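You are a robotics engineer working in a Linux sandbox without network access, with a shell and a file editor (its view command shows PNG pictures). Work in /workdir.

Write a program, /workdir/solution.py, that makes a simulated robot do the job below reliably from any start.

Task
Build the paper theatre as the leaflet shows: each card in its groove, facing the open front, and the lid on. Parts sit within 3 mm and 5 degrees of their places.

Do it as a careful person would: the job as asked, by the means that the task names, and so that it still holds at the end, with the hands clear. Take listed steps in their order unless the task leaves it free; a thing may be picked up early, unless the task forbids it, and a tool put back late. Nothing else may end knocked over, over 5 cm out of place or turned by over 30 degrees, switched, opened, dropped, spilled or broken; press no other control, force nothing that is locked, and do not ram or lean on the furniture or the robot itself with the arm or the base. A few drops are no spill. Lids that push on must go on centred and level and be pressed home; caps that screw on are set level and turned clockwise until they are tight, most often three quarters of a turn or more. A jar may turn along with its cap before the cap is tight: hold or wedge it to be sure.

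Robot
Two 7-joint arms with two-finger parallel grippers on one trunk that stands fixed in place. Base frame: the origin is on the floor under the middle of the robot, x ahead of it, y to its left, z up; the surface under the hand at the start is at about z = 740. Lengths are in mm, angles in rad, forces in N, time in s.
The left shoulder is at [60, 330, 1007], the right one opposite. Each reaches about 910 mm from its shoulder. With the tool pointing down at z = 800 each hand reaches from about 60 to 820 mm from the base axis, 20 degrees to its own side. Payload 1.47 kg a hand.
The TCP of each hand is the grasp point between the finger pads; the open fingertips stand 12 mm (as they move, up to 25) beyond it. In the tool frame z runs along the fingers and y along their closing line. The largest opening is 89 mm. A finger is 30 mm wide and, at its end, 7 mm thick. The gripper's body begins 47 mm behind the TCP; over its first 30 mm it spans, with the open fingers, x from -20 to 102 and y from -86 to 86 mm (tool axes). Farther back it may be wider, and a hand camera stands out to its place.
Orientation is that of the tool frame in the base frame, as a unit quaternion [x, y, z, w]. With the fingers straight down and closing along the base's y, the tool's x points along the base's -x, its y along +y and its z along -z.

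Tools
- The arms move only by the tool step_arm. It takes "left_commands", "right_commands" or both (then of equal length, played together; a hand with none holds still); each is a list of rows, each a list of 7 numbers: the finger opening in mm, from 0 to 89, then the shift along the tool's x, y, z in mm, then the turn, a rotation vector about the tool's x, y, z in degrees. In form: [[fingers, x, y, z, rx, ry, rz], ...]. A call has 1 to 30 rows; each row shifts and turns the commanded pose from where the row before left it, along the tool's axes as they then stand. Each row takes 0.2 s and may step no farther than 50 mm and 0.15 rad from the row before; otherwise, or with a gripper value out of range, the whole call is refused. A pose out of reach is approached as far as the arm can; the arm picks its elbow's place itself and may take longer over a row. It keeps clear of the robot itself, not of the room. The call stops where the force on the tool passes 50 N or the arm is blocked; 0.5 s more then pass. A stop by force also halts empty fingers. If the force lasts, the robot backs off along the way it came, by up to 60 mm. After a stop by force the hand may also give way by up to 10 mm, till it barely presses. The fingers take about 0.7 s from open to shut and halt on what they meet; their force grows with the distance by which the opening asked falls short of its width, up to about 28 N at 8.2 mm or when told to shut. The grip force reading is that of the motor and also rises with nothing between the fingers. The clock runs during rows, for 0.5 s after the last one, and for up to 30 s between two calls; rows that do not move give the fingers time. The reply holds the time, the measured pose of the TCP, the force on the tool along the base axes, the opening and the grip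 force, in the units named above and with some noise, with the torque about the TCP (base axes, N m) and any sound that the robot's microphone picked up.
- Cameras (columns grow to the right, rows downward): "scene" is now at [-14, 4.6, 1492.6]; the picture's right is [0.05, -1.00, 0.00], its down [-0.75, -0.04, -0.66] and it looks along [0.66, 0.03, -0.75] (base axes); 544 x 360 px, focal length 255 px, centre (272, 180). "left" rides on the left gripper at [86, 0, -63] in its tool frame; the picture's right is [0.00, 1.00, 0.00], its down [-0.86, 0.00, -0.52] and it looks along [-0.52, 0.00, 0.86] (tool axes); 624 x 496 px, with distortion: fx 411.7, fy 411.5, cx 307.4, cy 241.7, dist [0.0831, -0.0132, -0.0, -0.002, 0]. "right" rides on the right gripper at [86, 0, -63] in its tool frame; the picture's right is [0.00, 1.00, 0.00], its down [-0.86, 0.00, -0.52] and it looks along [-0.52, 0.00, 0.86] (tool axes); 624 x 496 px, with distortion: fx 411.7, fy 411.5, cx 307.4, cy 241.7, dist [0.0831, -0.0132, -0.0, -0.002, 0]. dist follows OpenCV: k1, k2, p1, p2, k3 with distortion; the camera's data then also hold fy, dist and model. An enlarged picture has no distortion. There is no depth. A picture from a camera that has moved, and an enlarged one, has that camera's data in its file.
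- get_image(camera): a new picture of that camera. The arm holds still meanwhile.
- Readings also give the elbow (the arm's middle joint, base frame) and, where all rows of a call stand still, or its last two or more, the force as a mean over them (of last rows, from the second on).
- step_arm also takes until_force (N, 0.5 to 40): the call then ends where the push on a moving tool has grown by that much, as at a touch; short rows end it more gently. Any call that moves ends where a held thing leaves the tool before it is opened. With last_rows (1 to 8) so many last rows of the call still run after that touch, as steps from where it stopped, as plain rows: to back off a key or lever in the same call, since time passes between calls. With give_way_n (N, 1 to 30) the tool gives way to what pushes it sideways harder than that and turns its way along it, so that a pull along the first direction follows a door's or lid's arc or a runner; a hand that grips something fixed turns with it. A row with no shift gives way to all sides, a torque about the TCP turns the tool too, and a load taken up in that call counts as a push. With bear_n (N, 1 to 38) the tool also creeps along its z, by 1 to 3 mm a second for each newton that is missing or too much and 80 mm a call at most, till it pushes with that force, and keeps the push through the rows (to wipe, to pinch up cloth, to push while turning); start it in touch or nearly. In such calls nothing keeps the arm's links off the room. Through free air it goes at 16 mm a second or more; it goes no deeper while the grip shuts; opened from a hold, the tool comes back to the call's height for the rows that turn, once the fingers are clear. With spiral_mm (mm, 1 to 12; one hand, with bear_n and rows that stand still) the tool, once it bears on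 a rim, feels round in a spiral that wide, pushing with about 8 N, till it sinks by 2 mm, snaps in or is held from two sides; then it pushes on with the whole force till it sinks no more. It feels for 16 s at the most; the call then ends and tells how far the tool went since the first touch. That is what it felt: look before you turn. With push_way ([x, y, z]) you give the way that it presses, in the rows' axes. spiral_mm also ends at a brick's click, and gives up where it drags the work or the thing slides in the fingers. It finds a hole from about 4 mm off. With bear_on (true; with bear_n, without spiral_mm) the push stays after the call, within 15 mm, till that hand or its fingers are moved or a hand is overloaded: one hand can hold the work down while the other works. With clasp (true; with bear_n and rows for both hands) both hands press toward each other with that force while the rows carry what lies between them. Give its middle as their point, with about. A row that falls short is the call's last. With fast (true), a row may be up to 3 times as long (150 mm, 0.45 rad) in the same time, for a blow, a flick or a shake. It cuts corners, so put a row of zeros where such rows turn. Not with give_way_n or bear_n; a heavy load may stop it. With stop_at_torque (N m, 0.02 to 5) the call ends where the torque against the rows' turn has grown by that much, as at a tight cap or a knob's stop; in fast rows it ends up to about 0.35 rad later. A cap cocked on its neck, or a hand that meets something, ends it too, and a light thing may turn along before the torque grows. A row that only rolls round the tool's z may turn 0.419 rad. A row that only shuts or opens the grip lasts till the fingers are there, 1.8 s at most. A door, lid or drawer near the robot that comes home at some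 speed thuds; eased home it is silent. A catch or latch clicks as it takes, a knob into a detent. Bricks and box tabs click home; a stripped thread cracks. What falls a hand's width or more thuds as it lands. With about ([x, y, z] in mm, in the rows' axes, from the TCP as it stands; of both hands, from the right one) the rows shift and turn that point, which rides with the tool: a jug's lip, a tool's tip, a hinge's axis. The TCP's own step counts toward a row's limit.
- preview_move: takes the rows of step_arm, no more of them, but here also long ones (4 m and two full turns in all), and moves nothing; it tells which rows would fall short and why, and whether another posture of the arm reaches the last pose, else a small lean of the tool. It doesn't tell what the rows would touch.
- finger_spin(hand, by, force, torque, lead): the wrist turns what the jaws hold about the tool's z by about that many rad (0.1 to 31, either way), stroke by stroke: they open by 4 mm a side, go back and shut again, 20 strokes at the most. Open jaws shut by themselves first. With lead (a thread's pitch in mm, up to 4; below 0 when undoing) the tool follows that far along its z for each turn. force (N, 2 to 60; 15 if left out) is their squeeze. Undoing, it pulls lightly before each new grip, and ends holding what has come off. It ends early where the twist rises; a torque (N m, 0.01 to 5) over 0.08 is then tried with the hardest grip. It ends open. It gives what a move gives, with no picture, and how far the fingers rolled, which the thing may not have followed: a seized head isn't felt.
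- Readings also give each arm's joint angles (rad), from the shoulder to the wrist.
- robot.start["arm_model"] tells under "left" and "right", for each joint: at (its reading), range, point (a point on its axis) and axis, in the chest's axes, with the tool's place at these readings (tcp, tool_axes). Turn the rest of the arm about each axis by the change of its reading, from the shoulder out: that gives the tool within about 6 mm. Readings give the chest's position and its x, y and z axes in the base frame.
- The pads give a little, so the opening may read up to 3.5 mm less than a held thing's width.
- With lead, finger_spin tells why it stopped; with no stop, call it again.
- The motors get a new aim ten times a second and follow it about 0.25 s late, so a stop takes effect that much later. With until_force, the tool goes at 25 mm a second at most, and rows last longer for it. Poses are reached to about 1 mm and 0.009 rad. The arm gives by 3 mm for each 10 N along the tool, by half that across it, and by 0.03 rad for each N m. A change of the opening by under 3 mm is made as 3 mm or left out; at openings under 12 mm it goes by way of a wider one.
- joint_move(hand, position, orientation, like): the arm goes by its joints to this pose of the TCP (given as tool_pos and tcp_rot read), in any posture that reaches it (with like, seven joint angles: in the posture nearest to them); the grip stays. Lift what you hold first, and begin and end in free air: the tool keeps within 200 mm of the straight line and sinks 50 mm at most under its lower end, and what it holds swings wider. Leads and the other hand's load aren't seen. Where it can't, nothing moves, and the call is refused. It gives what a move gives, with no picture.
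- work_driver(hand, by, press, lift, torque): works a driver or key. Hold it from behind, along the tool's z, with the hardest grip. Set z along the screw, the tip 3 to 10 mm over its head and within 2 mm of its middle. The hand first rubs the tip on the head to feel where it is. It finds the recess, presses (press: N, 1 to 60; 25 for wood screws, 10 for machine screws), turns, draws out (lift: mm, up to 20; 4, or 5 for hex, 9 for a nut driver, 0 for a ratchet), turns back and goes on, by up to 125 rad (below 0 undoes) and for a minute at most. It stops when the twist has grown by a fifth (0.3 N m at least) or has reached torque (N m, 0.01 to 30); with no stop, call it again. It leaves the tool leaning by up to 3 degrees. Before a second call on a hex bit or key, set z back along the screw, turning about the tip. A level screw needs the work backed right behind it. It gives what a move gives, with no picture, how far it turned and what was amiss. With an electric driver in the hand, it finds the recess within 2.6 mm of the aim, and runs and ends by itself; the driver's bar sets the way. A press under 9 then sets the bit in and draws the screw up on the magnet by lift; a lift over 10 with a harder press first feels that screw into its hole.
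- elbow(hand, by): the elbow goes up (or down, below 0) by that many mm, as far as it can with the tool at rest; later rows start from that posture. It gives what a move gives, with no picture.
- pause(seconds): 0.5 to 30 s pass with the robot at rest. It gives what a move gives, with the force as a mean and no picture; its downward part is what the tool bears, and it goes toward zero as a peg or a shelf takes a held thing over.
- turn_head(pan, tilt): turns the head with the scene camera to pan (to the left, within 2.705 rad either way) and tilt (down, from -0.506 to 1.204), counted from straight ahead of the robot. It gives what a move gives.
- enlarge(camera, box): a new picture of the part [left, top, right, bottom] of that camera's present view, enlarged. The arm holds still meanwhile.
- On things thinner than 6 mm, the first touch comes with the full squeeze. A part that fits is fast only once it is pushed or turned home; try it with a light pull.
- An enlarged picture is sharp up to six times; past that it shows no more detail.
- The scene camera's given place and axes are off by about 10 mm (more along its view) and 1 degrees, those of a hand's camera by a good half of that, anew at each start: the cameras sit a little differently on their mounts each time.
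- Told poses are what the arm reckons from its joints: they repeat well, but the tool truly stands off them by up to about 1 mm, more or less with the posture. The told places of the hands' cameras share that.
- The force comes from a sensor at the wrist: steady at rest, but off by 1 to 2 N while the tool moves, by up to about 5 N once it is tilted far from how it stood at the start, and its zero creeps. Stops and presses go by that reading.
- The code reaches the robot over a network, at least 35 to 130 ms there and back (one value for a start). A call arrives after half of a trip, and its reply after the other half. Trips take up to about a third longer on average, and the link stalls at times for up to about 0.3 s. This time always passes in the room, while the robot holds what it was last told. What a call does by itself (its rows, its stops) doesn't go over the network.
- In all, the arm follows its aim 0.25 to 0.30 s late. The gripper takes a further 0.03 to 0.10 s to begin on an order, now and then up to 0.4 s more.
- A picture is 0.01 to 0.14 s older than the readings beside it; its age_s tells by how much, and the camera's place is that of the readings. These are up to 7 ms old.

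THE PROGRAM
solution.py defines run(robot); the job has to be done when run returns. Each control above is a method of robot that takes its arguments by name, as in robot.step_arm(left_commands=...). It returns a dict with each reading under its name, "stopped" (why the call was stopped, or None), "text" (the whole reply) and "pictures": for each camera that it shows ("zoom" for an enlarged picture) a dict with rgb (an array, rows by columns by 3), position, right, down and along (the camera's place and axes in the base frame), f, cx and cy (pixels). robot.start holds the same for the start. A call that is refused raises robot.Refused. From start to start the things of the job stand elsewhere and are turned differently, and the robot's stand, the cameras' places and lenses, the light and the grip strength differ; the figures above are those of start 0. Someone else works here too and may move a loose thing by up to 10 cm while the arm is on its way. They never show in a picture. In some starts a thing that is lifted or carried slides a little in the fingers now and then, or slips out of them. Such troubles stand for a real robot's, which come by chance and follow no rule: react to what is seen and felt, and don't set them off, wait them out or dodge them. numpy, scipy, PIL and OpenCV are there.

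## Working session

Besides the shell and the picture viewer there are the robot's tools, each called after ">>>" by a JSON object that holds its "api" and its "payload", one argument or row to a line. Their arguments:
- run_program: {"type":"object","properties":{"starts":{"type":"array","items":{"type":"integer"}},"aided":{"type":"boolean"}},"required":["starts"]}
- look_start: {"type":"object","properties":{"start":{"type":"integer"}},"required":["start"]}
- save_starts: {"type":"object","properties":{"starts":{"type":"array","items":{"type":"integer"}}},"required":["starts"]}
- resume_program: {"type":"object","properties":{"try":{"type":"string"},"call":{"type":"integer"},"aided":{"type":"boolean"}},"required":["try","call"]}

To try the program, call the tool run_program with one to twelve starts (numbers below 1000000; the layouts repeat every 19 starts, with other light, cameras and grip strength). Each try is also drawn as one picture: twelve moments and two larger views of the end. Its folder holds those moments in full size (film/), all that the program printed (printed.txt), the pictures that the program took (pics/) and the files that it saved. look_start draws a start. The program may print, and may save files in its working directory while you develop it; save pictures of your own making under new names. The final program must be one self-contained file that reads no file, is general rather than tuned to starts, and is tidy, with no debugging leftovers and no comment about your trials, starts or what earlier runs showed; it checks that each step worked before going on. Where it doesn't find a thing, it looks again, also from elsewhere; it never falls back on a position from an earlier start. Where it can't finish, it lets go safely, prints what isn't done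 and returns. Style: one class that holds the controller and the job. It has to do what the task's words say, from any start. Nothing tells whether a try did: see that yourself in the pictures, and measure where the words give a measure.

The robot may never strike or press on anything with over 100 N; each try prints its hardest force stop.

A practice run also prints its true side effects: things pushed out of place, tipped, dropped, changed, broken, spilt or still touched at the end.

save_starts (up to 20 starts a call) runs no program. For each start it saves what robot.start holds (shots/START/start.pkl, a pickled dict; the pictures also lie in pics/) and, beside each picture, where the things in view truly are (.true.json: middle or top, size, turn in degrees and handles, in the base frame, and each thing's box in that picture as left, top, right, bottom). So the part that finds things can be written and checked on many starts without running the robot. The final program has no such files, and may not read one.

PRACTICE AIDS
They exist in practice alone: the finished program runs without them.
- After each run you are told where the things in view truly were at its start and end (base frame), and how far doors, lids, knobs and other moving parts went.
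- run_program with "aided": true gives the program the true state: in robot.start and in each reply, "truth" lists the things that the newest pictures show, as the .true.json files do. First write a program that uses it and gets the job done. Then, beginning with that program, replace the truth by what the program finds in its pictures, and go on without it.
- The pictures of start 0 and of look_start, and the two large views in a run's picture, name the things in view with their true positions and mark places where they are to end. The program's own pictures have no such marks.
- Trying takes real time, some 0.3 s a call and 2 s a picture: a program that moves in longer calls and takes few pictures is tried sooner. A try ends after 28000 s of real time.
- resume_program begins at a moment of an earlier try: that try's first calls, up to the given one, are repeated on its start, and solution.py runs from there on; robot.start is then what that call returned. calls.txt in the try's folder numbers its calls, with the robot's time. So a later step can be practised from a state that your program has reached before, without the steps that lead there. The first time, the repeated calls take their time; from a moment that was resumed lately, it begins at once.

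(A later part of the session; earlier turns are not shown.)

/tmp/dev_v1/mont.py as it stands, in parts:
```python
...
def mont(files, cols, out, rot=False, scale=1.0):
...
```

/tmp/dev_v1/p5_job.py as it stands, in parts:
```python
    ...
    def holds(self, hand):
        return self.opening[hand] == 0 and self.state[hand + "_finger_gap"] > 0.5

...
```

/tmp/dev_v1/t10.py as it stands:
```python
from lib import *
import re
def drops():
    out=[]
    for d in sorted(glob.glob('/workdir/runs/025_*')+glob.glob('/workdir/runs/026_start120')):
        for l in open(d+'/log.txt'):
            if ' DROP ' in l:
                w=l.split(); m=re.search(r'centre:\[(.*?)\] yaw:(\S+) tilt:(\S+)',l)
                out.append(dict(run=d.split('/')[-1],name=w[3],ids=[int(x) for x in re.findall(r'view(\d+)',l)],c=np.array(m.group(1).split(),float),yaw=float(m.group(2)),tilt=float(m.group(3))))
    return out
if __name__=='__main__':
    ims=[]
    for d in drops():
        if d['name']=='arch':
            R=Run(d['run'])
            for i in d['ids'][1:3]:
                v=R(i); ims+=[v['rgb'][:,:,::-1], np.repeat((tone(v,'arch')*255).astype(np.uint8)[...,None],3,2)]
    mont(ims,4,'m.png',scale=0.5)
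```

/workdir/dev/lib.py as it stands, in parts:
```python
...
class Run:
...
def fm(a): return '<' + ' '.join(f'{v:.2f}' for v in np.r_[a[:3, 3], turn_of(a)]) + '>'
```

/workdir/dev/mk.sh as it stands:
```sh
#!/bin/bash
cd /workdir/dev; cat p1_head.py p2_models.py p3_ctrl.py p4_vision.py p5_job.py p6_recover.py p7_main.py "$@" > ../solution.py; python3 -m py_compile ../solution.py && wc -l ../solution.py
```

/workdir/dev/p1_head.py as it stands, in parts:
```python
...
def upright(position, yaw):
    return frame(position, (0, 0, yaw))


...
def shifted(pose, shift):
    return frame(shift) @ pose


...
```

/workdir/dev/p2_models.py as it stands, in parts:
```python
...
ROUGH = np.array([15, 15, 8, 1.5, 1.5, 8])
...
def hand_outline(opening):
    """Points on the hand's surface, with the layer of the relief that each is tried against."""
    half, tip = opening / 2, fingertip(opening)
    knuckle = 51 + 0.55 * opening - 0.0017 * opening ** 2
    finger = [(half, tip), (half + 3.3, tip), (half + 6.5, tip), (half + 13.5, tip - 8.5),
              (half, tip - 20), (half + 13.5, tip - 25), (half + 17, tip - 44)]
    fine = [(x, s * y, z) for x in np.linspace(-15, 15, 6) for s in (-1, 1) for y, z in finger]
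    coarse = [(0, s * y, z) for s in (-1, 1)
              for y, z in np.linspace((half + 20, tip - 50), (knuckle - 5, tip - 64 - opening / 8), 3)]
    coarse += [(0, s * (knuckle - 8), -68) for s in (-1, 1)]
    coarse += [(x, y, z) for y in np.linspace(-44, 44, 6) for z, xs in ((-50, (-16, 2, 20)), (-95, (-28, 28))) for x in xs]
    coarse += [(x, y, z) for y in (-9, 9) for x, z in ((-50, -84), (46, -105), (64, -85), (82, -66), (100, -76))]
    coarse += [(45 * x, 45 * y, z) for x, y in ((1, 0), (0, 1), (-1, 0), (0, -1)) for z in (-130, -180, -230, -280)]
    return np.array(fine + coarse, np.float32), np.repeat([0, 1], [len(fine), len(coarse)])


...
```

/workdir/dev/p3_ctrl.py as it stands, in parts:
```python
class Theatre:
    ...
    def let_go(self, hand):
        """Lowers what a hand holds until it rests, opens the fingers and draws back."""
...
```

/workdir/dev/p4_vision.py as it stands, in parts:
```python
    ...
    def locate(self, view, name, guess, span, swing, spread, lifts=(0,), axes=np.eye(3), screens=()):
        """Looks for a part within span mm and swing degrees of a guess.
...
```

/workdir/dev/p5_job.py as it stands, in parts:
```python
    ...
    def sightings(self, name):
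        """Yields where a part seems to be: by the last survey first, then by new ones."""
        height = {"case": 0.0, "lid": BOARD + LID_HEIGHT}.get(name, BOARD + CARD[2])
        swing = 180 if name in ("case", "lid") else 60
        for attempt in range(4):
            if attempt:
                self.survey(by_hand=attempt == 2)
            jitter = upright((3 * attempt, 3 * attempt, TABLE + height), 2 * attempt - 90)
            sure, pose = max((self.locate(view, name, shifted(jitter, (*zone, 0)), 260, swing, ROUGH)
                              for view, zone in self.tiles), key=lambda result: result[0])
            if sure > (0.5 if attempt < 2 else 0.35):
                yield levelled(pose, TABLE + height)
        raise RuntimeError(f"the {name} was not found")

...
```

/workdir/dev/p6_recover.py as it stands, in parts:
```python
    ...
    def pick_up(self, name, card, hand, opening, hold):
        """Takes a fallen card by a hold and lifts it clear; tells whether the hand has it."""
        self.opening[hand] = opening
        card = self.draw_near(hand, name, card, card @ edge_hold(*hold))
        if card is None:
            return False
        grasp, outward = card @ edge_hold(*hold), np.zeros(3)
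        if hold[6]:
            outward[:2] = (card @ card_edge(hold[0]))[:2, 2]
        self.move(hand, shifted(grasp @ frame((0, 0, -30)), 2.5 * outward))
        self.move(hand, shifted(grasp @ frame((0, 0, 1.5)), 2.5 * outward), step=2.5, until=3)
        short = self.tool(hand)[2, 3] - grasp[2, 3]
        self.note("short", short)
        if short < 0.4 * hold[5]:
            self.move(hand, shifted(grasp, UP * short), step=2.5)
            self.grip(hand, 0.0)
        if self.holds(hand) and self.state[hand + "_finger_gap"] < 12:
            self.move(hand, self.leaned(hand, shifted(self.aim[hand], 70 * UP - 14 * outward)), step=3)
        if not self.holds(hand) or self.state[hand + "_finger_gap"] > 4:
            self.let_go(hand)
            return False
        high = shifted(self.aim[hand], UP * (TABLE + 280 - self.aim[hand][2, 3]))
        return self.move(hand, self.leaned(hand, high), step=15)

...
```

```bash
cd /workdir/dev; cat debug.py inj.py x14.py h.py sm.sh lg.sh last.py lib.py t16.py t17.py; sed -n 315,335p p2_models.py | head -0; grep -n "def edge_field" -A 14 p2_models.py; ls /workdir /workdir/tries 2>/dev/null | tail -30
```

```text
import pickle, traceback, time
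_log = open('log.txt', 'w'); _views = []
def _fmt(a):
    if isinstance(a, np.ndarray) and a.shape == (4, 4): return '<' + ' '.join(f'{v:.2f}' for v in np.r_[a[:3, 3], turn_of(a)]) + '>'
    if isinstance(a, (float, np.floating)): return f'{a:.2f}'
    if isinstance(a, (list, tuple, np.ndarray)): return '[' + ' '.join(_fmt(v) for v in a) + ']'
    if isinstance(a, dict): return f"view{a['id']}:{a['camera']}" if 'told' in a else '{' + ' '.join(f'{k}:{_fmt(v)}' for k, v in a.items()) + '}'
    return str(a)
def _note(self, *a):
    _log.write(f"{self.state['t']:.1f} #{self.robot.count} " + ' '.join(_fmt(v) for v in a) + '\n'); _log.flush()
Theatre.note = _note
_view = Theatre.view
def _v(self, camera, picture):
    v = _view(self, camera, picture); v['id'] = len(_views)
    _views.append(dict(hand=camera, pic={**picture, 'rgb': cv2.imencode('.png', picture['rgb'])[1]}, mount=dict(self.mount), place=dict(self.place),
                       st={k: x for k, x in self.state.items() if k not in ('pictures', 'truth', 'arm_model', 'text')}))
    return v
Theatre.view = _v
def _wrap(name, args):
    f = getattr(Theatre, name)
    def g(self, *a, **k):
        try: r = f(self, *a, **k)
        except RuntimeError as e:
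            if not getattr(e, 'seen', 0): self.note('RAISED', name, e); e.seen = 1
            raise
        self.note(name, *a[:args], '->', r); return r
    setattr(Theatre, name, g)
for _n, _k in dict(locate=2, grip=2, search_views=0, find_fallen=1, pick_up=0, read_faces=0, hand_over=0, measure_table=0, plan_push=0, draw_near=0, card_is_seated=1, **globals().get('TRACE', {})).items():
    if hasattr(Theatre, _n): _wrap(_n, _k)
class _Robot:
    def __init__(self, robot): self._r = robot; self.count = 0; self.start = robot.start; self.Refused = robot.Refused
    def __getattr__(self, name):
        f = getattr(self._r, name)
        def g(**k):
            r = f(**k); self.count += 1
            if r.get('stopped'): _log.write(f"   STOP #{self.count} {name}: {r['stopped'][:75]} F {r.get('left_wrist_force')} {r.get('right_wrist_force')} T {r.get('left_torque')} {r.get('right_torque')} gap {r.get('left_finger_gap')} {r.get('right_finger_gap')}\n")
            for key in r:
                if 'sound' in key and r[key]: _log.write(f"   SOUND #{self.count} {r[key]}\n")
            return r
        return g
_run = run
def run(robot):
    t0 = time.time()
    try: _run(_Robot(robot))
    except Exception:
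        _log.write(traceback.format_exc()); print(traceback.format_exc().splitlines()[-1])
    _log.write(f'real {time.time()-t0:.0f}\n'); _log.flush()
    pickle.dump(_views, open('views.pkl', 'wb'))

def _inject(plan_fn):
    line_up, play = Theatre.line_up, Theatre.play
    def lu(self, hand, name, held, goal):
        if not hasattr(self, 'todo'):
            self.rng = np.random.default_rng(int(abs(self.robot.start['left_tool_pos'][0]) * 10)); self.todo = plan_fn(self.rng); self.note('PLAN', list(self.todo))
        if name in self.todo: self.todo.remove(name); self.armed = name
        return line_up(self, hand, name, held, goal)
    def pl(self, hand, rows, **o):
        name = getattr(self, 'armed', None)
        if not name: return play(self, hand, rows, **o)
        self.armed = None; n = len(rows) - 2; k = int(self.rng.integers(0, max(1, int(n * SHARE)) + 1))
        rows = [list(r) for r in rows + self.still(hand, 3)]
        for r in rows[k:]: r[0] = 45.0 if name == 'lid' else 14.0
        play(self, hand, rows[:k + 3]); self.rest(1.0); play(self, hand, self.still(hand, 4))
        self.note('INJECT', name, f'{k}/{n}', self.tool(hand)[:3, 3]); return False
    Theatre.line_up, Theatre.play = lu, pl
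_ff = Theatre.find_fallen
def _ff2(self, name):
    r = _ff(self, name); th = [t for t in self.state.get('truth') or [] if name in t['name']]
    if th: self.note('  true', th[0]['centre'], th[0]['yaw'], th[0]['tilt'], 'found', r[:3, 3], heading(r[:3, 0]), np.degrees(np.arccos(r[2, 1])))
    return r
Theatre.find_fallen = _ff2
SHARE = 1.0
_inject(lambda rng: [str(n) for n in rng.choice(ORDER, 2, replace=False)] + ['lid'])

import glob
def resumed(robot, name, index):
    d = sorted(glob.glob(f'/workdir/runs/{name}*'))[-1]
    l = pickle.load(open(d + '/views.pkl', 'rb'))[index]
    st = dict(robot.start)
    if 'arm_model' not in st: st['arm_model'] = pickle.load(open('/workdir/shots/0/start.pkl', 'rb'))['arm_model']
    robot.start = st
    t = Theatre(robot); t.mount = dict(l['mount']); t.place = dict(l['place'])
    t.opening = {h: (0.0 if st[h + '_finger_gap'] < 4 else round(st[h + '_finger_gap'])) for h in SIDE}
    t.overview = t.look('scene')
    return t
def true(t, name):
    for th in t.state.get('truth', []) or []:
        if name in th['name']: return {k: th[k] for k in ('centre', 'yaw', 'tilt', 'foot_top_z') if k in th}
def touch(t, h, x, y, yaw, op, force=3, tilt=(0, 0, 0), z=740, down=6):
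    t.opening[h] = op
    tip = 25 - 0.0021 * (op - 15) ** 2
    def at(d): return turned(pointing_down((x, y, z + tip + d), yaw), tilt, (x, y, z + d))
    t.travel(h, at(12 + 0.3 * norm(tilt)))
    t.move(h, at(-down), step=1.5, until=3)
    if force: t.play(h, t.still(h, 5), bear_n=force)
    t.note('touch', op, t.tool(h), t.state[h + '_wrist_force']); t.track(h, t.tool(h))
def up(t, h, name=None):
    t.track(h, t.tool(h)); t.move(h, shifted(t.tool(h), UP * 60))
    if name: t.zoom(t.tool(h)[:3, 3] - UP * 80, 500); t.note(name, true(t, name))
def slide(t, h, shift, force, step=10, parts=2):
    for i in range(parts):
        o = {'bear_n': force} if force else {}
        t.play(h, t.rows(h, [shifted(t.aim[h], np.array(shift) / parts)], step), **o)
        t.aim[h] = shifted(t.aim[h], np.array(shift) / parts); t.track(h, t.aim[h])
        t.note('  slid', t.tool(h)[:3, 3], t.state[h + '_wrist_force'])
def scoop(t, h, near, yaw, L, flip, push, gap=40.0, t0=3.0, t1=20.0, over=0.2, floor=740.0, step=4, shots=()):
    """near: middle of the near edge; yaw: frame whose +y is the push direction."""
    t.opening[h] = gap
    tip = 25 - 0.0021 * (gap - 15) ** 2
    E = upright((*near, floor), yaw)
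    def at(y, z, tilt): return E @ frame((0, y, z), (tilt, 0, 0)) @ pointing_down((0, gap / 2, tip), 180 * flip)
    t.travel(h, at(-8, 12, t0))
    t.move(h, at(-8, -6, t0), step=1.5, until=3)
    t.play(h, t.still(h, 5), bear_n=1.5); t.track(h, t.tool(h))
    P = lambda: carry(inv(E) @ t.tool(h), (0, gap / 2 * (1 if flip else -1), tip))
    t.note('down', P(), t.state[h + '_wrist_force'])
    z0 = P()[2]
    t.play(h, t.rows(h, [at(push, P()[2], t0)], 3), bear_n=1.5); t.track(h, t.tool(h))
    t.note(' push', P(), t.state[h + '_wrist_force']); z0 = P()[2]
    y0 = P()[1]
    way = []
    for a in np.radians(np.arange(2, 41, 2)):
        way.append(at(y0 + L * (1 - np.cos(a)) + over * L * np.sin(a), z0 + L * np.sin(a), t0 + (t1 - t0) * min(a / 0.5, 1)))
    t.move(h, *way, step=step); t.note('arc', P(), t.state[h + '_wrist_force'])
    t.zoom(carry(E, (0, y0 + 45, 40)), 300); t.look(h)
    a = np.radians(90 - t1); y1 = y0 + L + over * L * 0.4
    t.move(h, at(y1 - (L - 20) * np.cos(a) - 10, z0 + (L - 20) * np.sin(a), t1), step=4); t.note('up', P(), t.state[h + '_wrist_force'])
    t.zoom(carry(E, (0, y0 + 45, 40)), 300); t.look(h)
    t.grip(h, 0.0); t.note('shut', t.state[h + '_wrist_force'])
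    t.move(h, shifted(t.tool(h), UP * 40), step=10)
    t.zoom(carry(E, (0, y0 + 45, 40)), 300); t.look(h)
def push(t, h, card, edge, length, radius=None, op=60.0, force=6, step=8, floor=740.0, pitch=2.0):
    """card: flat frame (x width, y toward top); edge: 0..3 quarter turns of the push direction from +x."""
    half = (60, 45)[edge % 2]; t.opening[h] = op; tip = 25 - 0.0021 * (op - 15) ** 2
    F = card @ frame(turn=(0, 0, 90 * edge))
    def moved(s): return F @ (frame((s, 0, 0)) if radius is None or s < 0 else frame((0, radius, 0), (0, 0, np.degrees(s / radius))) @ frame((0, -radius, 0)))
    holds = [frame((-half, 0, 0), (0, pitch, 0)) @ pointing_down((-15, 0, tip), f) for f in (0, 180)]
    hold = min(holds, key=lambda q: max(abs(t.split(h, moved(s) @ q)[1]) for s in (0, length)))
    start = moved(-7) @ hold
    t.travel(h, shifted(start, UP * 12)); t.move(h, shifted(start, UP * -6), step=1.5, until=3)
    t.play(h, t.still(h, 4), bear_n=force); t.track(h, t.tool(h)); dz = t.aim[h][2, 3] - start[2, 3]
    t.note('down', dz, t.state[h + '_wrist_force'])
    t.play(h, t.rows(h, [shifted(moved(s) @ hold, UP * dz) for s in np.linspace(0, length, int(length / step) + 1)], step + 4) + t.still(h), bear_n=force)
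    t.note('pushed', t.state[h + '_wrist_force'], inv(moved(length) @ hold) @ t.tool(h)); t.track(h, t.tool(h))
    t.move(h, t.aim[h] @ frame((0, 0, -3)), shifted(t.aim[h], UP * 120))
    t.look(h)
    return moved(length) @ frame(turn=(0, 0, -90 * edge))
def stock(t, start, name):
    import json
    tr = {}
    for c in ('scene', 'left', 'right'):
        for th in json.load(open(f'/workdir/shots/{start % 19}/pics/000_{c}.true.json'))['things']: tr[th['name'].replace(' card', '').replace('theatre ', '')] = th
    for b, names in STANDS.items():
        n = [n for n in names if n in tr][0]; t.place.setdefault(b, upright((*tr[n]['centre'][:2], TABLE), tr[n]['yaw']) @ frame((-names[n][0], -names[n][1], 0)))
    t.place.setdefault('lid', upright((*tr['lid']['centre'][:2], 758), tr['lid']['yaw']))
    t.waiting = ORDER[ORDER.index(name):]
    for n in ORDER[:ORDER.index(name)]: t.models["case"]["boxes"].append(carry(t.seat(n), [-CARD, CARD]))
#!/bin/bash
# summary of a batch: ./sm.sh 036
for d in /workdir/runs/$1_*; do echo "== $(basename $d) $(tail -n1 $d/log.txt)"; grep -E "INJECT|RAISED|  true| grasp |pick_up|plan_push|fallen lid|lid on|Error|SOUND.*thud|limit${2:+|$2}" $d/log.txt | sed -E 's/^[0-9.]+ //; s/\.[0-9]{2}//g' | cut -c1-${3:-130}; done
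#!/bin/bash
# compact log view
grep -v -E "locate view[0-9]+:scene (standing|lid)" $(ls -d /workdir/runs/$1*|tail -1)/log.txt | grep -v -E "${2:-XXXX}" | cut -c1-${3:-190}
import sys
from lib import *
name=sorted(glob.glob('/workdir/runs/*'))[-1].split('/')[-1]
R=Run(name); n=len(R.log); k=int(sys.argv[1]); cols=int(sys.argv[2]); sc=float(sys.argv[3])
ids=[i for i in range(n) if len(sys.argv)<5 or R.log[i]['hand'] in sys.argv[4]][-k:]
mont([cv2.putText(cv2.resize(R(i)['rgb'][:,:,::-1],(624,int(624*R(i)['rgb'].shape[0]/R(i)['rgb'].shape[1]))),str(i),(5,30),0,1,(0,255,0),2) for i in ids],cols,'m.png',scale=sc)
import pickle, types, time
exec(''.join(open('/workdir/dev/'+f).read() for f in ['p1_head.py','p2_models.py','p3_ctrl.py','p4_vision.py']))
from truth import start, truth
from mont import mont
def offline():
    return Theatre(types.SimpleNamespace(start=start(0)))
def mk(t,l):
    t.state=l['st']; v=t.view(l['hand'],l['pic']); v['rgb']=l['pic']['rgb']; return v
def tpose(tr,n):
    c=list(tr[n]['centre']); c[2]={'case':740,'lid':758}.get(n,791); return upright(c,tr[n]['yaw'])
def draw(t,v,things,mount=None,sc=1):
    eye=v['told']@(mount or t.mount)[v['camera']]
    im=cv2.resize(np.ascontiguousarray(v['image'][:,:,::-1]).astype(np.uint8),None,fx=sc,fy=sc,interpolation=cv2.INTER_CUBIC)
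    solids=things
    for n,p in things:
        m=t.match(v,eye,n,p,solids,2)
        if m is None: continue
        px=project(v,carry(inv(eye)@p,m[0])); good=(np.abs(((px-m[1])*m[2]).sum(1))<1.2)&(m[3]>0)
        for q,nn,g in zip((px+.5)*sc-.5,m[2],good):
            d=nn[::-1]*(1,-1)*2*sc
            cv2.line(im,tuple(np.round((q-d)*16).astype(int)),tuple(np.round((q+d)*16).astype(int)),(0,255,0) if g else (0,0,255),1,cv2.LINE_AA,4)
    return im
def diff(a,b):
    d=inv(b)@a; return np.round(np.r_[d[:3,3],turn_of(d)],2)
exec('class Theatre(Theatre):\n'+open('/workdir/dev/p5_job.py').read()+open('/workdir/dev/p6_recover.py').read()+'    def note(self,*a): pass\n')
import glob
class Run:
    def __init__(s,name):
        s.dir=sorted(glob.glob(f'/workdir/runs/{name}*'))[-1]; s.log=pickle.load(open(s.dir+'/views.pkl','rb')); s.t=offline()
    def __call__(s,i):
        l=s.log[i]; l=dict(l,pic=dict(l['pic'],rgb=cv2.imdecode(l['pic']['rgb'],1)))
        s.t.mount=dict(l['mount']); s.t.place=dict(l['place']); return mk(s.t,l)
def fm(a): return '<' + ' '.join(f'{v:.2f}' for v in np.r_[a[:3, 3], turn_of(a)]) + '>'
from t13 import *
import sys
data=pickle.load(open('fallen.pkl','rb'))
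def job(a):
    k,edge=a; d,p=data[k]
    R=Run(d['run']); R(d['ids'][0]); stock(R,d); t=R.t
    if p[2,1]<0: p=p@frame(turn=(0,0,180))
    front=min(carry(t.place[b],rectangle(140,150,8))[:,0].min() for b in STANDS)
    x=float(np.clip(front-edge,170,300)); t.table=upright((x,0,TABLE),0); t.edge_places=np.array([550,600]+([-50,0,50] if x>250 else []))
    rel=t.relief(d['name']); out=f"{k:2} {d['name']:8} {p[0,3]:4.0f} {p[1,3]:4.0f} z{p[2,3]-740:3.0f} yaw {heading(p[:3,0])%180:3.0f} edge {x:.0f}:"
    t0=time.time()
    if t.grasps(rel,p): return out+' direct'
    if p[2,3]>750 and t.plan_nudge(rel,p): return out+f' nudge {time.time()-t0:.0f}s'
    for n in range(14):
        push=t.plan_route(rel,p)
        if push is None: out+=' NONE'; break
        p=[af for h,f,sh,af in t.strokes(rel,p) if h==push[0] and np.allclose(f,push[1]) and np.allclose(sh,push[2])][0]
        out+=f" {push[0][0]}({p[0,3]:.0f},{p[1,3]:.0f})"
        if t.grasps(rel,p): out+=' OK'; break
    return out+f' {time.time()-t0:.0f}s'
if __name__=='__main__':
    with mp.Pool(2) as P:
        for r in P.imap(job,[(k,230) for k in (3,6,7,8,15,18,23,26,30,32,33,36)]): print(r,flush=True)
from t13 import *
import sys
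data=pickle.load(open('fallen.pkl','rb')); ims=[]
for k in map(int,sys.argv[1:]):
    d,p=data[k]; R=Run(d['run']); v=R(d['ids'][1]); stock(R,d); t=R.t
    if p[2,1]<0: p=p@frame(turn=(0,0,180))
    rel=t.relief(d['name']); c=((p[:2,3]-PLAN_LOW)/CELL).astype(int); n=100
    h=rel[0][c[0]-n:c[0]+n,c[1]-n:c[1]+n]-TABLE
    im=cv2.resize(cv2.applyColorMap(np.clip(np.sqrt(np.maximum(h,0))*24,0,255).astype(np.uint8),cv2.COLORMAP_VIRIDIS),None,fx=2.48,fy=2.48,interpolation=0)
    px=lambda q:np.round((((q[...,:2]-PLAN_LOW)/CELL-c+n+.5)*2.48)[...,::-1]).astype(np.int32)
    cv2.polylines(im,[px(carry(p,[(60,0,45),(-60,0,45),(-60,0,-45),(60,0,-45)]))],True,(0,0,255),1)
    for hand,first,sh,af in t.strokes(rel,p): cv2.circle(im,tuple(px(af[:3,3]).tolist()),2,(255,255,255),-1)
    ims+=[cv2.copyMakeBorder(im[::-1,::-1],0,0,0,128,0),v['rgb'][:,:,::-1]]
    print(k,[round(carry(p@card_edge(e),(0,0,0))[2]-TABLE,1) for e in range(4)])
mont(ims[::2]+ims[1::2],len(ims)//2,'m.png',scale=0.7)
235:def edge_field(view, blur):
236-    """Strength and doubled direction of the edges between wooden surfaces and their ground."""
237-    light = tone(view, "light")
238-    dx, dy = (cv2.Sobel(light, cv2.CV_32F, *order) / 8 for order in ((1, 0), (0, 1)))
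239-    power = cv2.GaussianBlur(dx * dx + dy * dy, (0, 0), 1.0) + 0.015 ** 2
240-    field = np.dstack([dx * dx - dy * dy, 2 * dx * dy]) / power[..., None]
241-    wooden = cv2.dilate(cv2.GaussianBlur(tone(view, "wood"), (0, 0), 1.5), np.ones((5, 5)))
242-    return cv2.GaussianBlur(field * wooden[..., None], (0, 0), blur) * blur ** 0.5
243-
244-
245-def find_edges(view, model, pixels, normals, polarity, reach):
246-    """Offset along each normal to the likeliest edge within reach, and that edge's weight."""
247-    steps = np.arange(-reach - 2, reach + 2.01, 0.5)
248-    tangents = normals[:, ::-1] * (1, -1)
249-    grid = (pixels[:, None, None] + steps[:, None, None] * normals[:, None, None]
/workdir:
__pycache__
dev
pics
runs
shots
solution.py
start0
```

```bash
cd /workdir/dev; cat t20.py t21.py t13.py | head -80; ls /workdir/runs | tail -8; cat /workdir/runs/036_start143/log.txt | tail -22 | cut -c1-220
```

```text
from lib import *
import multiprocessing as mp, os
def job(name):
    R=Run(name); t=R.t; v=R(2); rng=np.random.default_rng(1); out=[]
    f=Theatre.fit
    for k in range(3):
        log=[]
        def fit(self,*a,**kw):
            r=f(self,*a,**kw); log.append((kw['reaches'][0],r[1][0])); return r
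        t.fit=types.MethodType(fit,t)
        s,p=t.locate(v,'case',upright((640+rng.uniform(-4,4),80+rng.uniform(-4,4),740),-90+rng.uniform(-4,4)),260,180,ROUGH)
        out.append((max(x for r,x in log if r==8),max(x for r,x in log if r==4),s))
    return name,np.min(out,0)
if __name__=='__main__':
    names=[os.path.basename(d) for d in sorted(glob.glob('/workdir/runs/0[23][56]_*')+glob.glob('/workdir/runs/014_*')) if os.path.exists(d+'/views.pkl') and not d.endswith('035_start101')]
    with mp.Pool(2) as P: res=P.map(job,names)
    print(' | '.join(f'{n[-3:]} {a:.2f} {b:.2f} {c:.2f}' for n,(a,b,c) in res if min(a,b,c)<0.85), len(res))
from lib import *
import multiprocessing as mp, os
def job(name):
    R=Run(name); t=R.t; v=R(2); rng=np.random.default_rng(1); out=[]
    tr=[l for l in open(R.dir+'/log.txt') if 'view2:scene case' in l][0]; w=tr[tr.index('<')+1:tr.rindex('>')].split(); good=upright((float(w[0]),float(w[1]),740),float(w[5]))
    for k in range(3):
        g=upright((640+rng.uniform(-4,4),80+rng.uniform(-4,4),740),-90+rng.uniform(-4,4))
        res=t.scan(v,'case',g,260,8.0,np.linspace(-180,180,49),np.eye(3),())
        out.append(' '.join(f'{s:.2f}{"*" if (apart(good,p)<(16,12)).all() else "@%.0f,%.0f,%.0f"%(p[0,3],p[1,3],yaw_of(p))}' for s,p in res[:6])+' | '+str([(i,round(float(s),2)) for i,(s,p) in enumerate(res) if (apart(good,p)<(16,12)).all()]))
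    return name+' '+fm(good)+'\n  '+'\n  '.join(out)
if __name__=='__main__':
    with mp.Pool(2) as P: print('\n'.join(P.map(job,['014_start104','026_start124','036_start142','036_start143'])))
from t10 import *
import multiprocessing as mp, sys
def stock(R,d):
    t=R.t; tr=truth(int(d['run'].split('start')[1])%19); case=t.place['case']; t.place={'case':case}
    for b,names in STANDS.items():
        n=[n for n in names if n in tr][0]; t.place[b]=upright((*tr[n]['centre'][:2],TABLE),tr[n]['yaw'])@frame((-names[n][0],-names[n][1],0))
    if 'lid' in tr: t.place['lid']=tpose(tr,'lid')
    t.place={k:v for k,v in t.place.items()}; t.waiting=ORDER[ORDER.index(d['name']):]
def job(d):
    R=Run(d['run']); vs=[R(i) for i in d['ids'][:3]]; stock(R,d); t=R.t; t0=time.time()
    s,p=t.search_views(vs,d['name'],d['c']+(40,-30,0),220)
    if p is None: return f"{d['run'][-3:]} {d['name']} none",None
    tilt=np.degrees(np.arccos(abs(p[2,2])))
    return f"{d['run'][-3:]} {d['name']:8} {s:.2f} {np.round(p[:3,3]-d['c']).astype(int)} {tilt-min(d['tilt'],180-d['tilt']):.0f} {time.time()-t0:.0f}s",p
if __name__=='__main__':
    ds=[d for d in drops() if d['name']!='lid']
    with mp.Pool(2) as p: res=p.map(job,ds)
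    pickle.dump([(d,r[1]) for d,r in zip(ds,res)],open('fallen.pkl','wb'))
    for i in range(0,len(res),3): print(' | '.join(f'{i+k:2} {r[0]:42}' for k,r in enumerate(res[i:i+3])))
034_start101
035_start101
036_start140
036_start141
036_start142
036_start143
036_start144
036_start145
610.2 #296 fallen lid 0.17 0.75 <435.80 53.20 842.76 3.10 -2.19 -2.70>
627.6 #303 locate view107:left lid -> [0.09 <682.91 243.29 754.82 -0.78 0.17 -178.12>]
627.6 #303 locate view108:left lid -> [0.09 <686.99 247.15 756.87 3.30 -0.49 -178.00>]
627.6 #303 locate view109:left lid -> [0.11 <682.68 254.26 757.88 -0.52 -0.97 -178.30>]
627.6 #303 fallen lid 0.11 0.34 <682.55 252.34 756.22 -1.42 1.29 -178.64>
647.5 #310 locate view110:right lid -> [0.07 <527.78 -328.62 758.74 0.26 -0.41 177.36>]
647.5 #310 locate view111:right lid -> [0.09 <534.23 -322.42 757.64 -0.64 0.09 -2.61>]
647.5 #310 locate view112:right lid -> [0.08 <514.31 -303.01 759.07 -0.13 0.67 87.12>]
647.5 #310 fallen lid 0.09 0.73 <531.45 -326.00 745.36 -0.02 -0.11 -2.70>
662.6 #316 locate view113:right lid -> [0.07 <525.70 -316.03 758.55 -0.42 -0.30 87.29>]
662.6 #316 locate view114:right lid -> [0.07 <712.69 -318.79 757.74 0.38 -0.11 87.27>]
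662.6 #316 locate view115:right lid -> [0.08 <524.40 -305.57 757.19 0.10 0.57 -92.87>]
662.6 #316 fallen lid 0.08 0.89 <518.47 -313.38 745.18 0.05 -0.34 -92.61>
679.4 #325 locate view116:left lid -> [0.10 <544.11 397.91 757.78 -0.61 -0.69 -88.25>]
679.4 #325 locate view117:left lid -> [0.09 <546.95 405.88 757.99 0.11 -0.02 -88.21>]
679.4 #325 locate view118:left lid -> [0.00 <380.00 510.00 758.00 0.00 0.00 0.00>]
679.4 #325 fallen lid 0.10 0.38 <543.70 401.67 752.76 -5.37 -4.89 -88.08>
695.1 #331 locate view119:left lid -> [0.13 <606.34 412.42 756.04 0.06 0.02 -178.21>]
695.1 #331 locate view120:left lid -> [0.09 <738.66 405.54 738.52 -0.61 -0.33 91.90>]
695.1 #331 locate view121:left lid -> [0.09 <603.29 422.79 759.81 -0.50 -2.77 -178.24>]
695.1 #331 fallen lid 0.13 0.44 <605.86 416.19 750.92 -0.02 -8.89 -177.93>
real 540
```

```bash
cd /workdir/dev; grep -n "INJECT" /workdir/runs/036_start143/log.txt; grep -n -A12 "INJECT lid" /workdir/runs/036_start143/log.txt | cut -c1-200; ls /workdir/runs/036_start143/ /workdir/runs/036_start143/film; python3 - <<'E'
from lib import *
R=Run('036_start143')
ids=[i for i in range(len(R.log)) if R.log[i]['hand']!='scene']
print(ids[-36:])
E
```

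```text
51:174.5 #80 INJECT mountain 7/11 [478.60 52.90 974.20]
150:407.5 #205 INJECT arch 0/15 [760.80 263.70 974.80]
191:530.1 #261 INJECT lid 10/14 [454.60 52.30 944.80]
191:530.1 #261 INJECT lid 10/14 [454.60 52.30 944.80]
192-533.0 #264 locate view90:right lid -> [0.04 <465.41 49.86 846.73 -0.20 -0.25 -89.85>]
193-533.0 #264 lid on 0.04 <7.33 14.34 0.21 0.05 -0.12 0.34>
194-537.2 #266 locate view91:scene case -> [0.97 <450.86 56.67 739.79 -0.11 -0.12 -89.88>]
195-537.2 #267 locate view92:scene lid -> [0.08 <512.47 -307.22 757.93 0.03 0.03 -92.68>]
196-537.2 #268 locate view93:scene big set -> [0.92 <647.79 333.53 739.56 -0.61 0.30 -88.20>]
197-537.2 #269 locate view94:scene small set -> [0.84 <622.51 -245.00 739.67 -0.44 0.29 -92.84>]
198-549.0 #275 locate view95:left lid -> [0.39 <507.58 87.53 757.55 -3.70 6.32 -88.55>]
199-549.0 #275 locate view95:left lid -> [0.06 <449.37 16.84 848.56 -4.18 2.71 -110.93>]
200-549.0 #275 locate view95:left lid -> [0.02 <373.29 26.46 839.62 -7.11 -44.38 14.74>]
201-549.0 #275 locate view95:left lid -> [0.03 <438.34 -24.26 834.46 25.94 -56.46 126.34>]
202-549.0 #275 locate view95:left lid -> [0.02 <559.64 112.50 805.12 18.20 47.93 32.34>]
203-549.0 #275 locate view95:left lid -> [0.03 <505.55 120.77 851.71 -33.24 -44.46 -102.00>]
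/workdir/runs/036_start143/:
calls.txt
film
film.png
log.txt
pics
printed.txt
solution.py
views.pkl

/workdir/runs/036_start143/film:
00_0s.png
01_28s.png
02_55s.png
03_98s.png
04_134s.png
05_171s.png
06_226s.png
07_285s.png
08_357s.png
09_473s.png
10_588s.png
11_703s.png
[71, 77, 78, 79, 80, 85, 87, 89, 90, 95, 96, 97, 98, 99, 100, 101, 102, 103, 104, 105, 106, 107, 108, 109, 110, 111, 112, 113, 114, 115, 116, 117, 118, 119, 120, 121]
```

```bash
cd /workdir/dev; python3 - <<'E'
from lib import *
R=Run('036_start143')
mont([cv2.resize(R(i)['rgb'][:,:,::-1],(624,496)) for i in (90,91,95,96,97,98)],3,'m.png',scale=0.7)
E
```

```text
(no output)
```

View /workdir/dev/m.png

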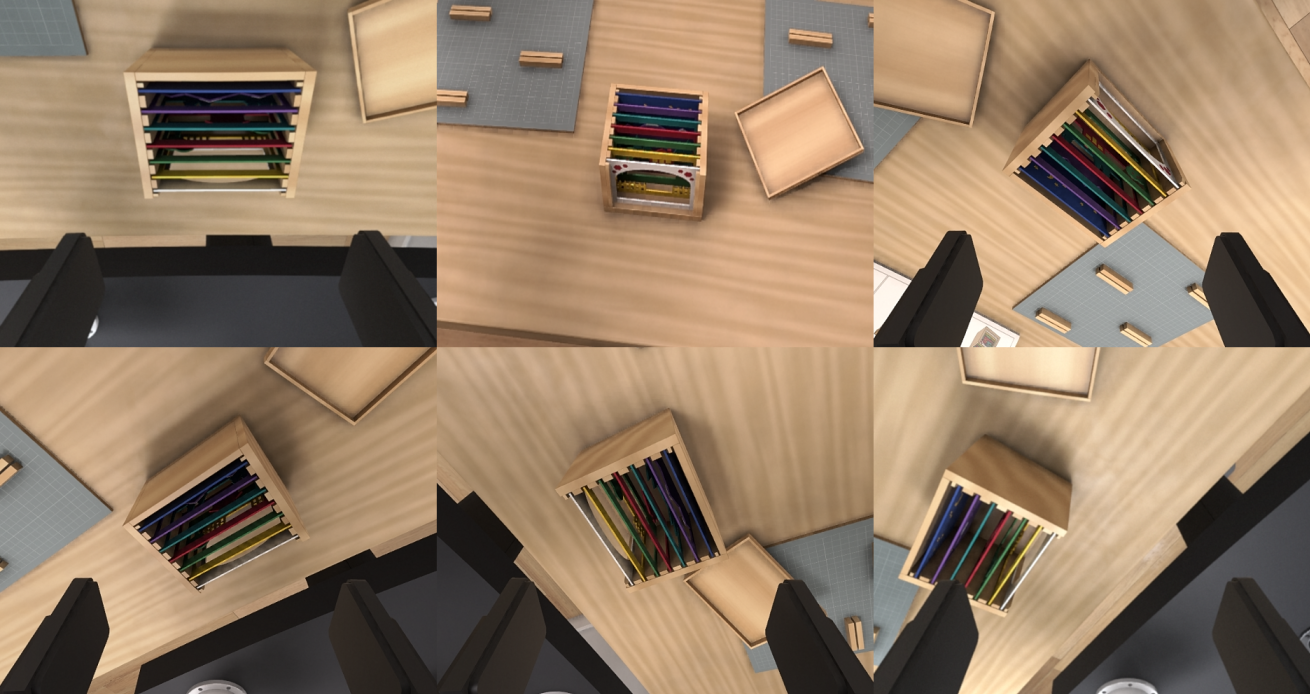

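```bash
cd /workdir/runs; for d in 03[3-6]_*; do grep -A4 " short " $d/log.txt | grep -E "short|grip|pick_up" | sed -E 's/^[0-9.]+ //' | tr '\n' ' ' | cut -c1-400; echo " $d"; done; grep -h " grasp " 036_*/log.txt | cut -c1-120
```

```text
 033_start101
 034_start101
 035_start101
#79 short -0.65 #81 grip right 0.00 -> 7.60 #83 pick_up -> True 
 036_start140
 036_start141
#75 short -1.39 #77 grip right 0.00 -> 6.00 #80 pick_up -> True 
 036_start142
#98 short -1.67 #100 grip left 0.00 -> 1.20 #102 pick_up -> True #223 short -0.28 #225 grip left 0.00 -> 7.20 #227 pick_up -> True 
 036_start143
#78 short -0.94 #80 grip left 0.00 -> 8.30 #85 grip left 25.10 -> 24.80 #132 short -0.95 #134 grip right 0.00 -> 1.50 #136 pick_up -> True 
 036_start144
 036_start145
151.5 #74 grasp [right 28 [0 180 -25.00 -20 0 20.00 0]]
323.4 #159 grasp None
171.0 #89 grasp None
144.4 #71 grasp [right 28 [2 0 0.00 0 0 20.00 0]]
192.5 #94 grasp [left 28 [0 0 -12.50 0 0 20.00 0]]
424.8 #219 grasp [left 18 [1 0 8.75 0 42.35 14 8.50]]
146.9 #74 grasp [left 28 [2 0 0.00 0 0 20.00 0]]
258.6 #125 grasp [right 14 [3 0 0.00 -40 0 8 0]]
382.1 #183 grasp None
```

```bash
cd /workdir/dev; python3 - <<'E'
import re
def sub(f,a,b):
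    s=open(f).read(); assert s.count(a)==1,(f,a,s.count(a)); open(f,'w').write(s.replace(a,b))
sub('p2_models.py','''    fine = [(x, s * y, z) for x in np.linspace(-15, 15, 6) for s in (-1, 1) for y, z in finger]
''','''    fine = [(x, s * y, z) for x in np.linspace(-15, 15, 6) for s in (-1, 1) for y, z in finger]
    fine += [(x, y, tip) for x in (-15, 0, 15) for y in np.linspace(-half, half, 7)[1:-1]]
''')
sub('p6_recover.py','''        if self.holds(hand) and self.state[hand + "_finger_gap"] < 12:''','''        if self.holds(hand) and self.state[hand + "_finger_gap"] < (12 if hold[6] else 4):''')
sub('p6_recover.py','''self.state[hand + "_finger_gap"] > 4:
            self.let_go(hand)''','''self.state[hand + "_finger_gap"] > 2.3:
            self.let_go(hand)''')
sub('p5_job.py','''            sure, pose = max((self.locate(view, name, shifted(jitter, (*zone, 0)), 260, swing, ROUGH)
''','''            lifts = (0, 9, -9) if attempt else (0,)
            sure, pose = max((self.locate(view, name, shifted(jitter, (*zone, 0)), 260, swing, ROUGH, lifts)
''')
E
python3 - <<'E'
import os; os.chdir('/workdir/dev')
from lib import *
R=Run('036_start145'); v=R(2); t=R.t
for lifts in ((0,),(0,9,-9)):
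    t0=time.time(); s,p=t.locate(v,'case',upright((643,83,740),-88),260,180,ROUGH,lifts); print(s,fm(p),time.time()-t0)
E
./mk.sh debug.py
```

```text
0.948 <597.31 144.62 748.73 0.27 0.24 -87.36> 2.1630074977874756
0.952 <597.20 144.59 748.84 0.26 0.24 -87.37> 6.601264476776123
1607 ../solution.py
```

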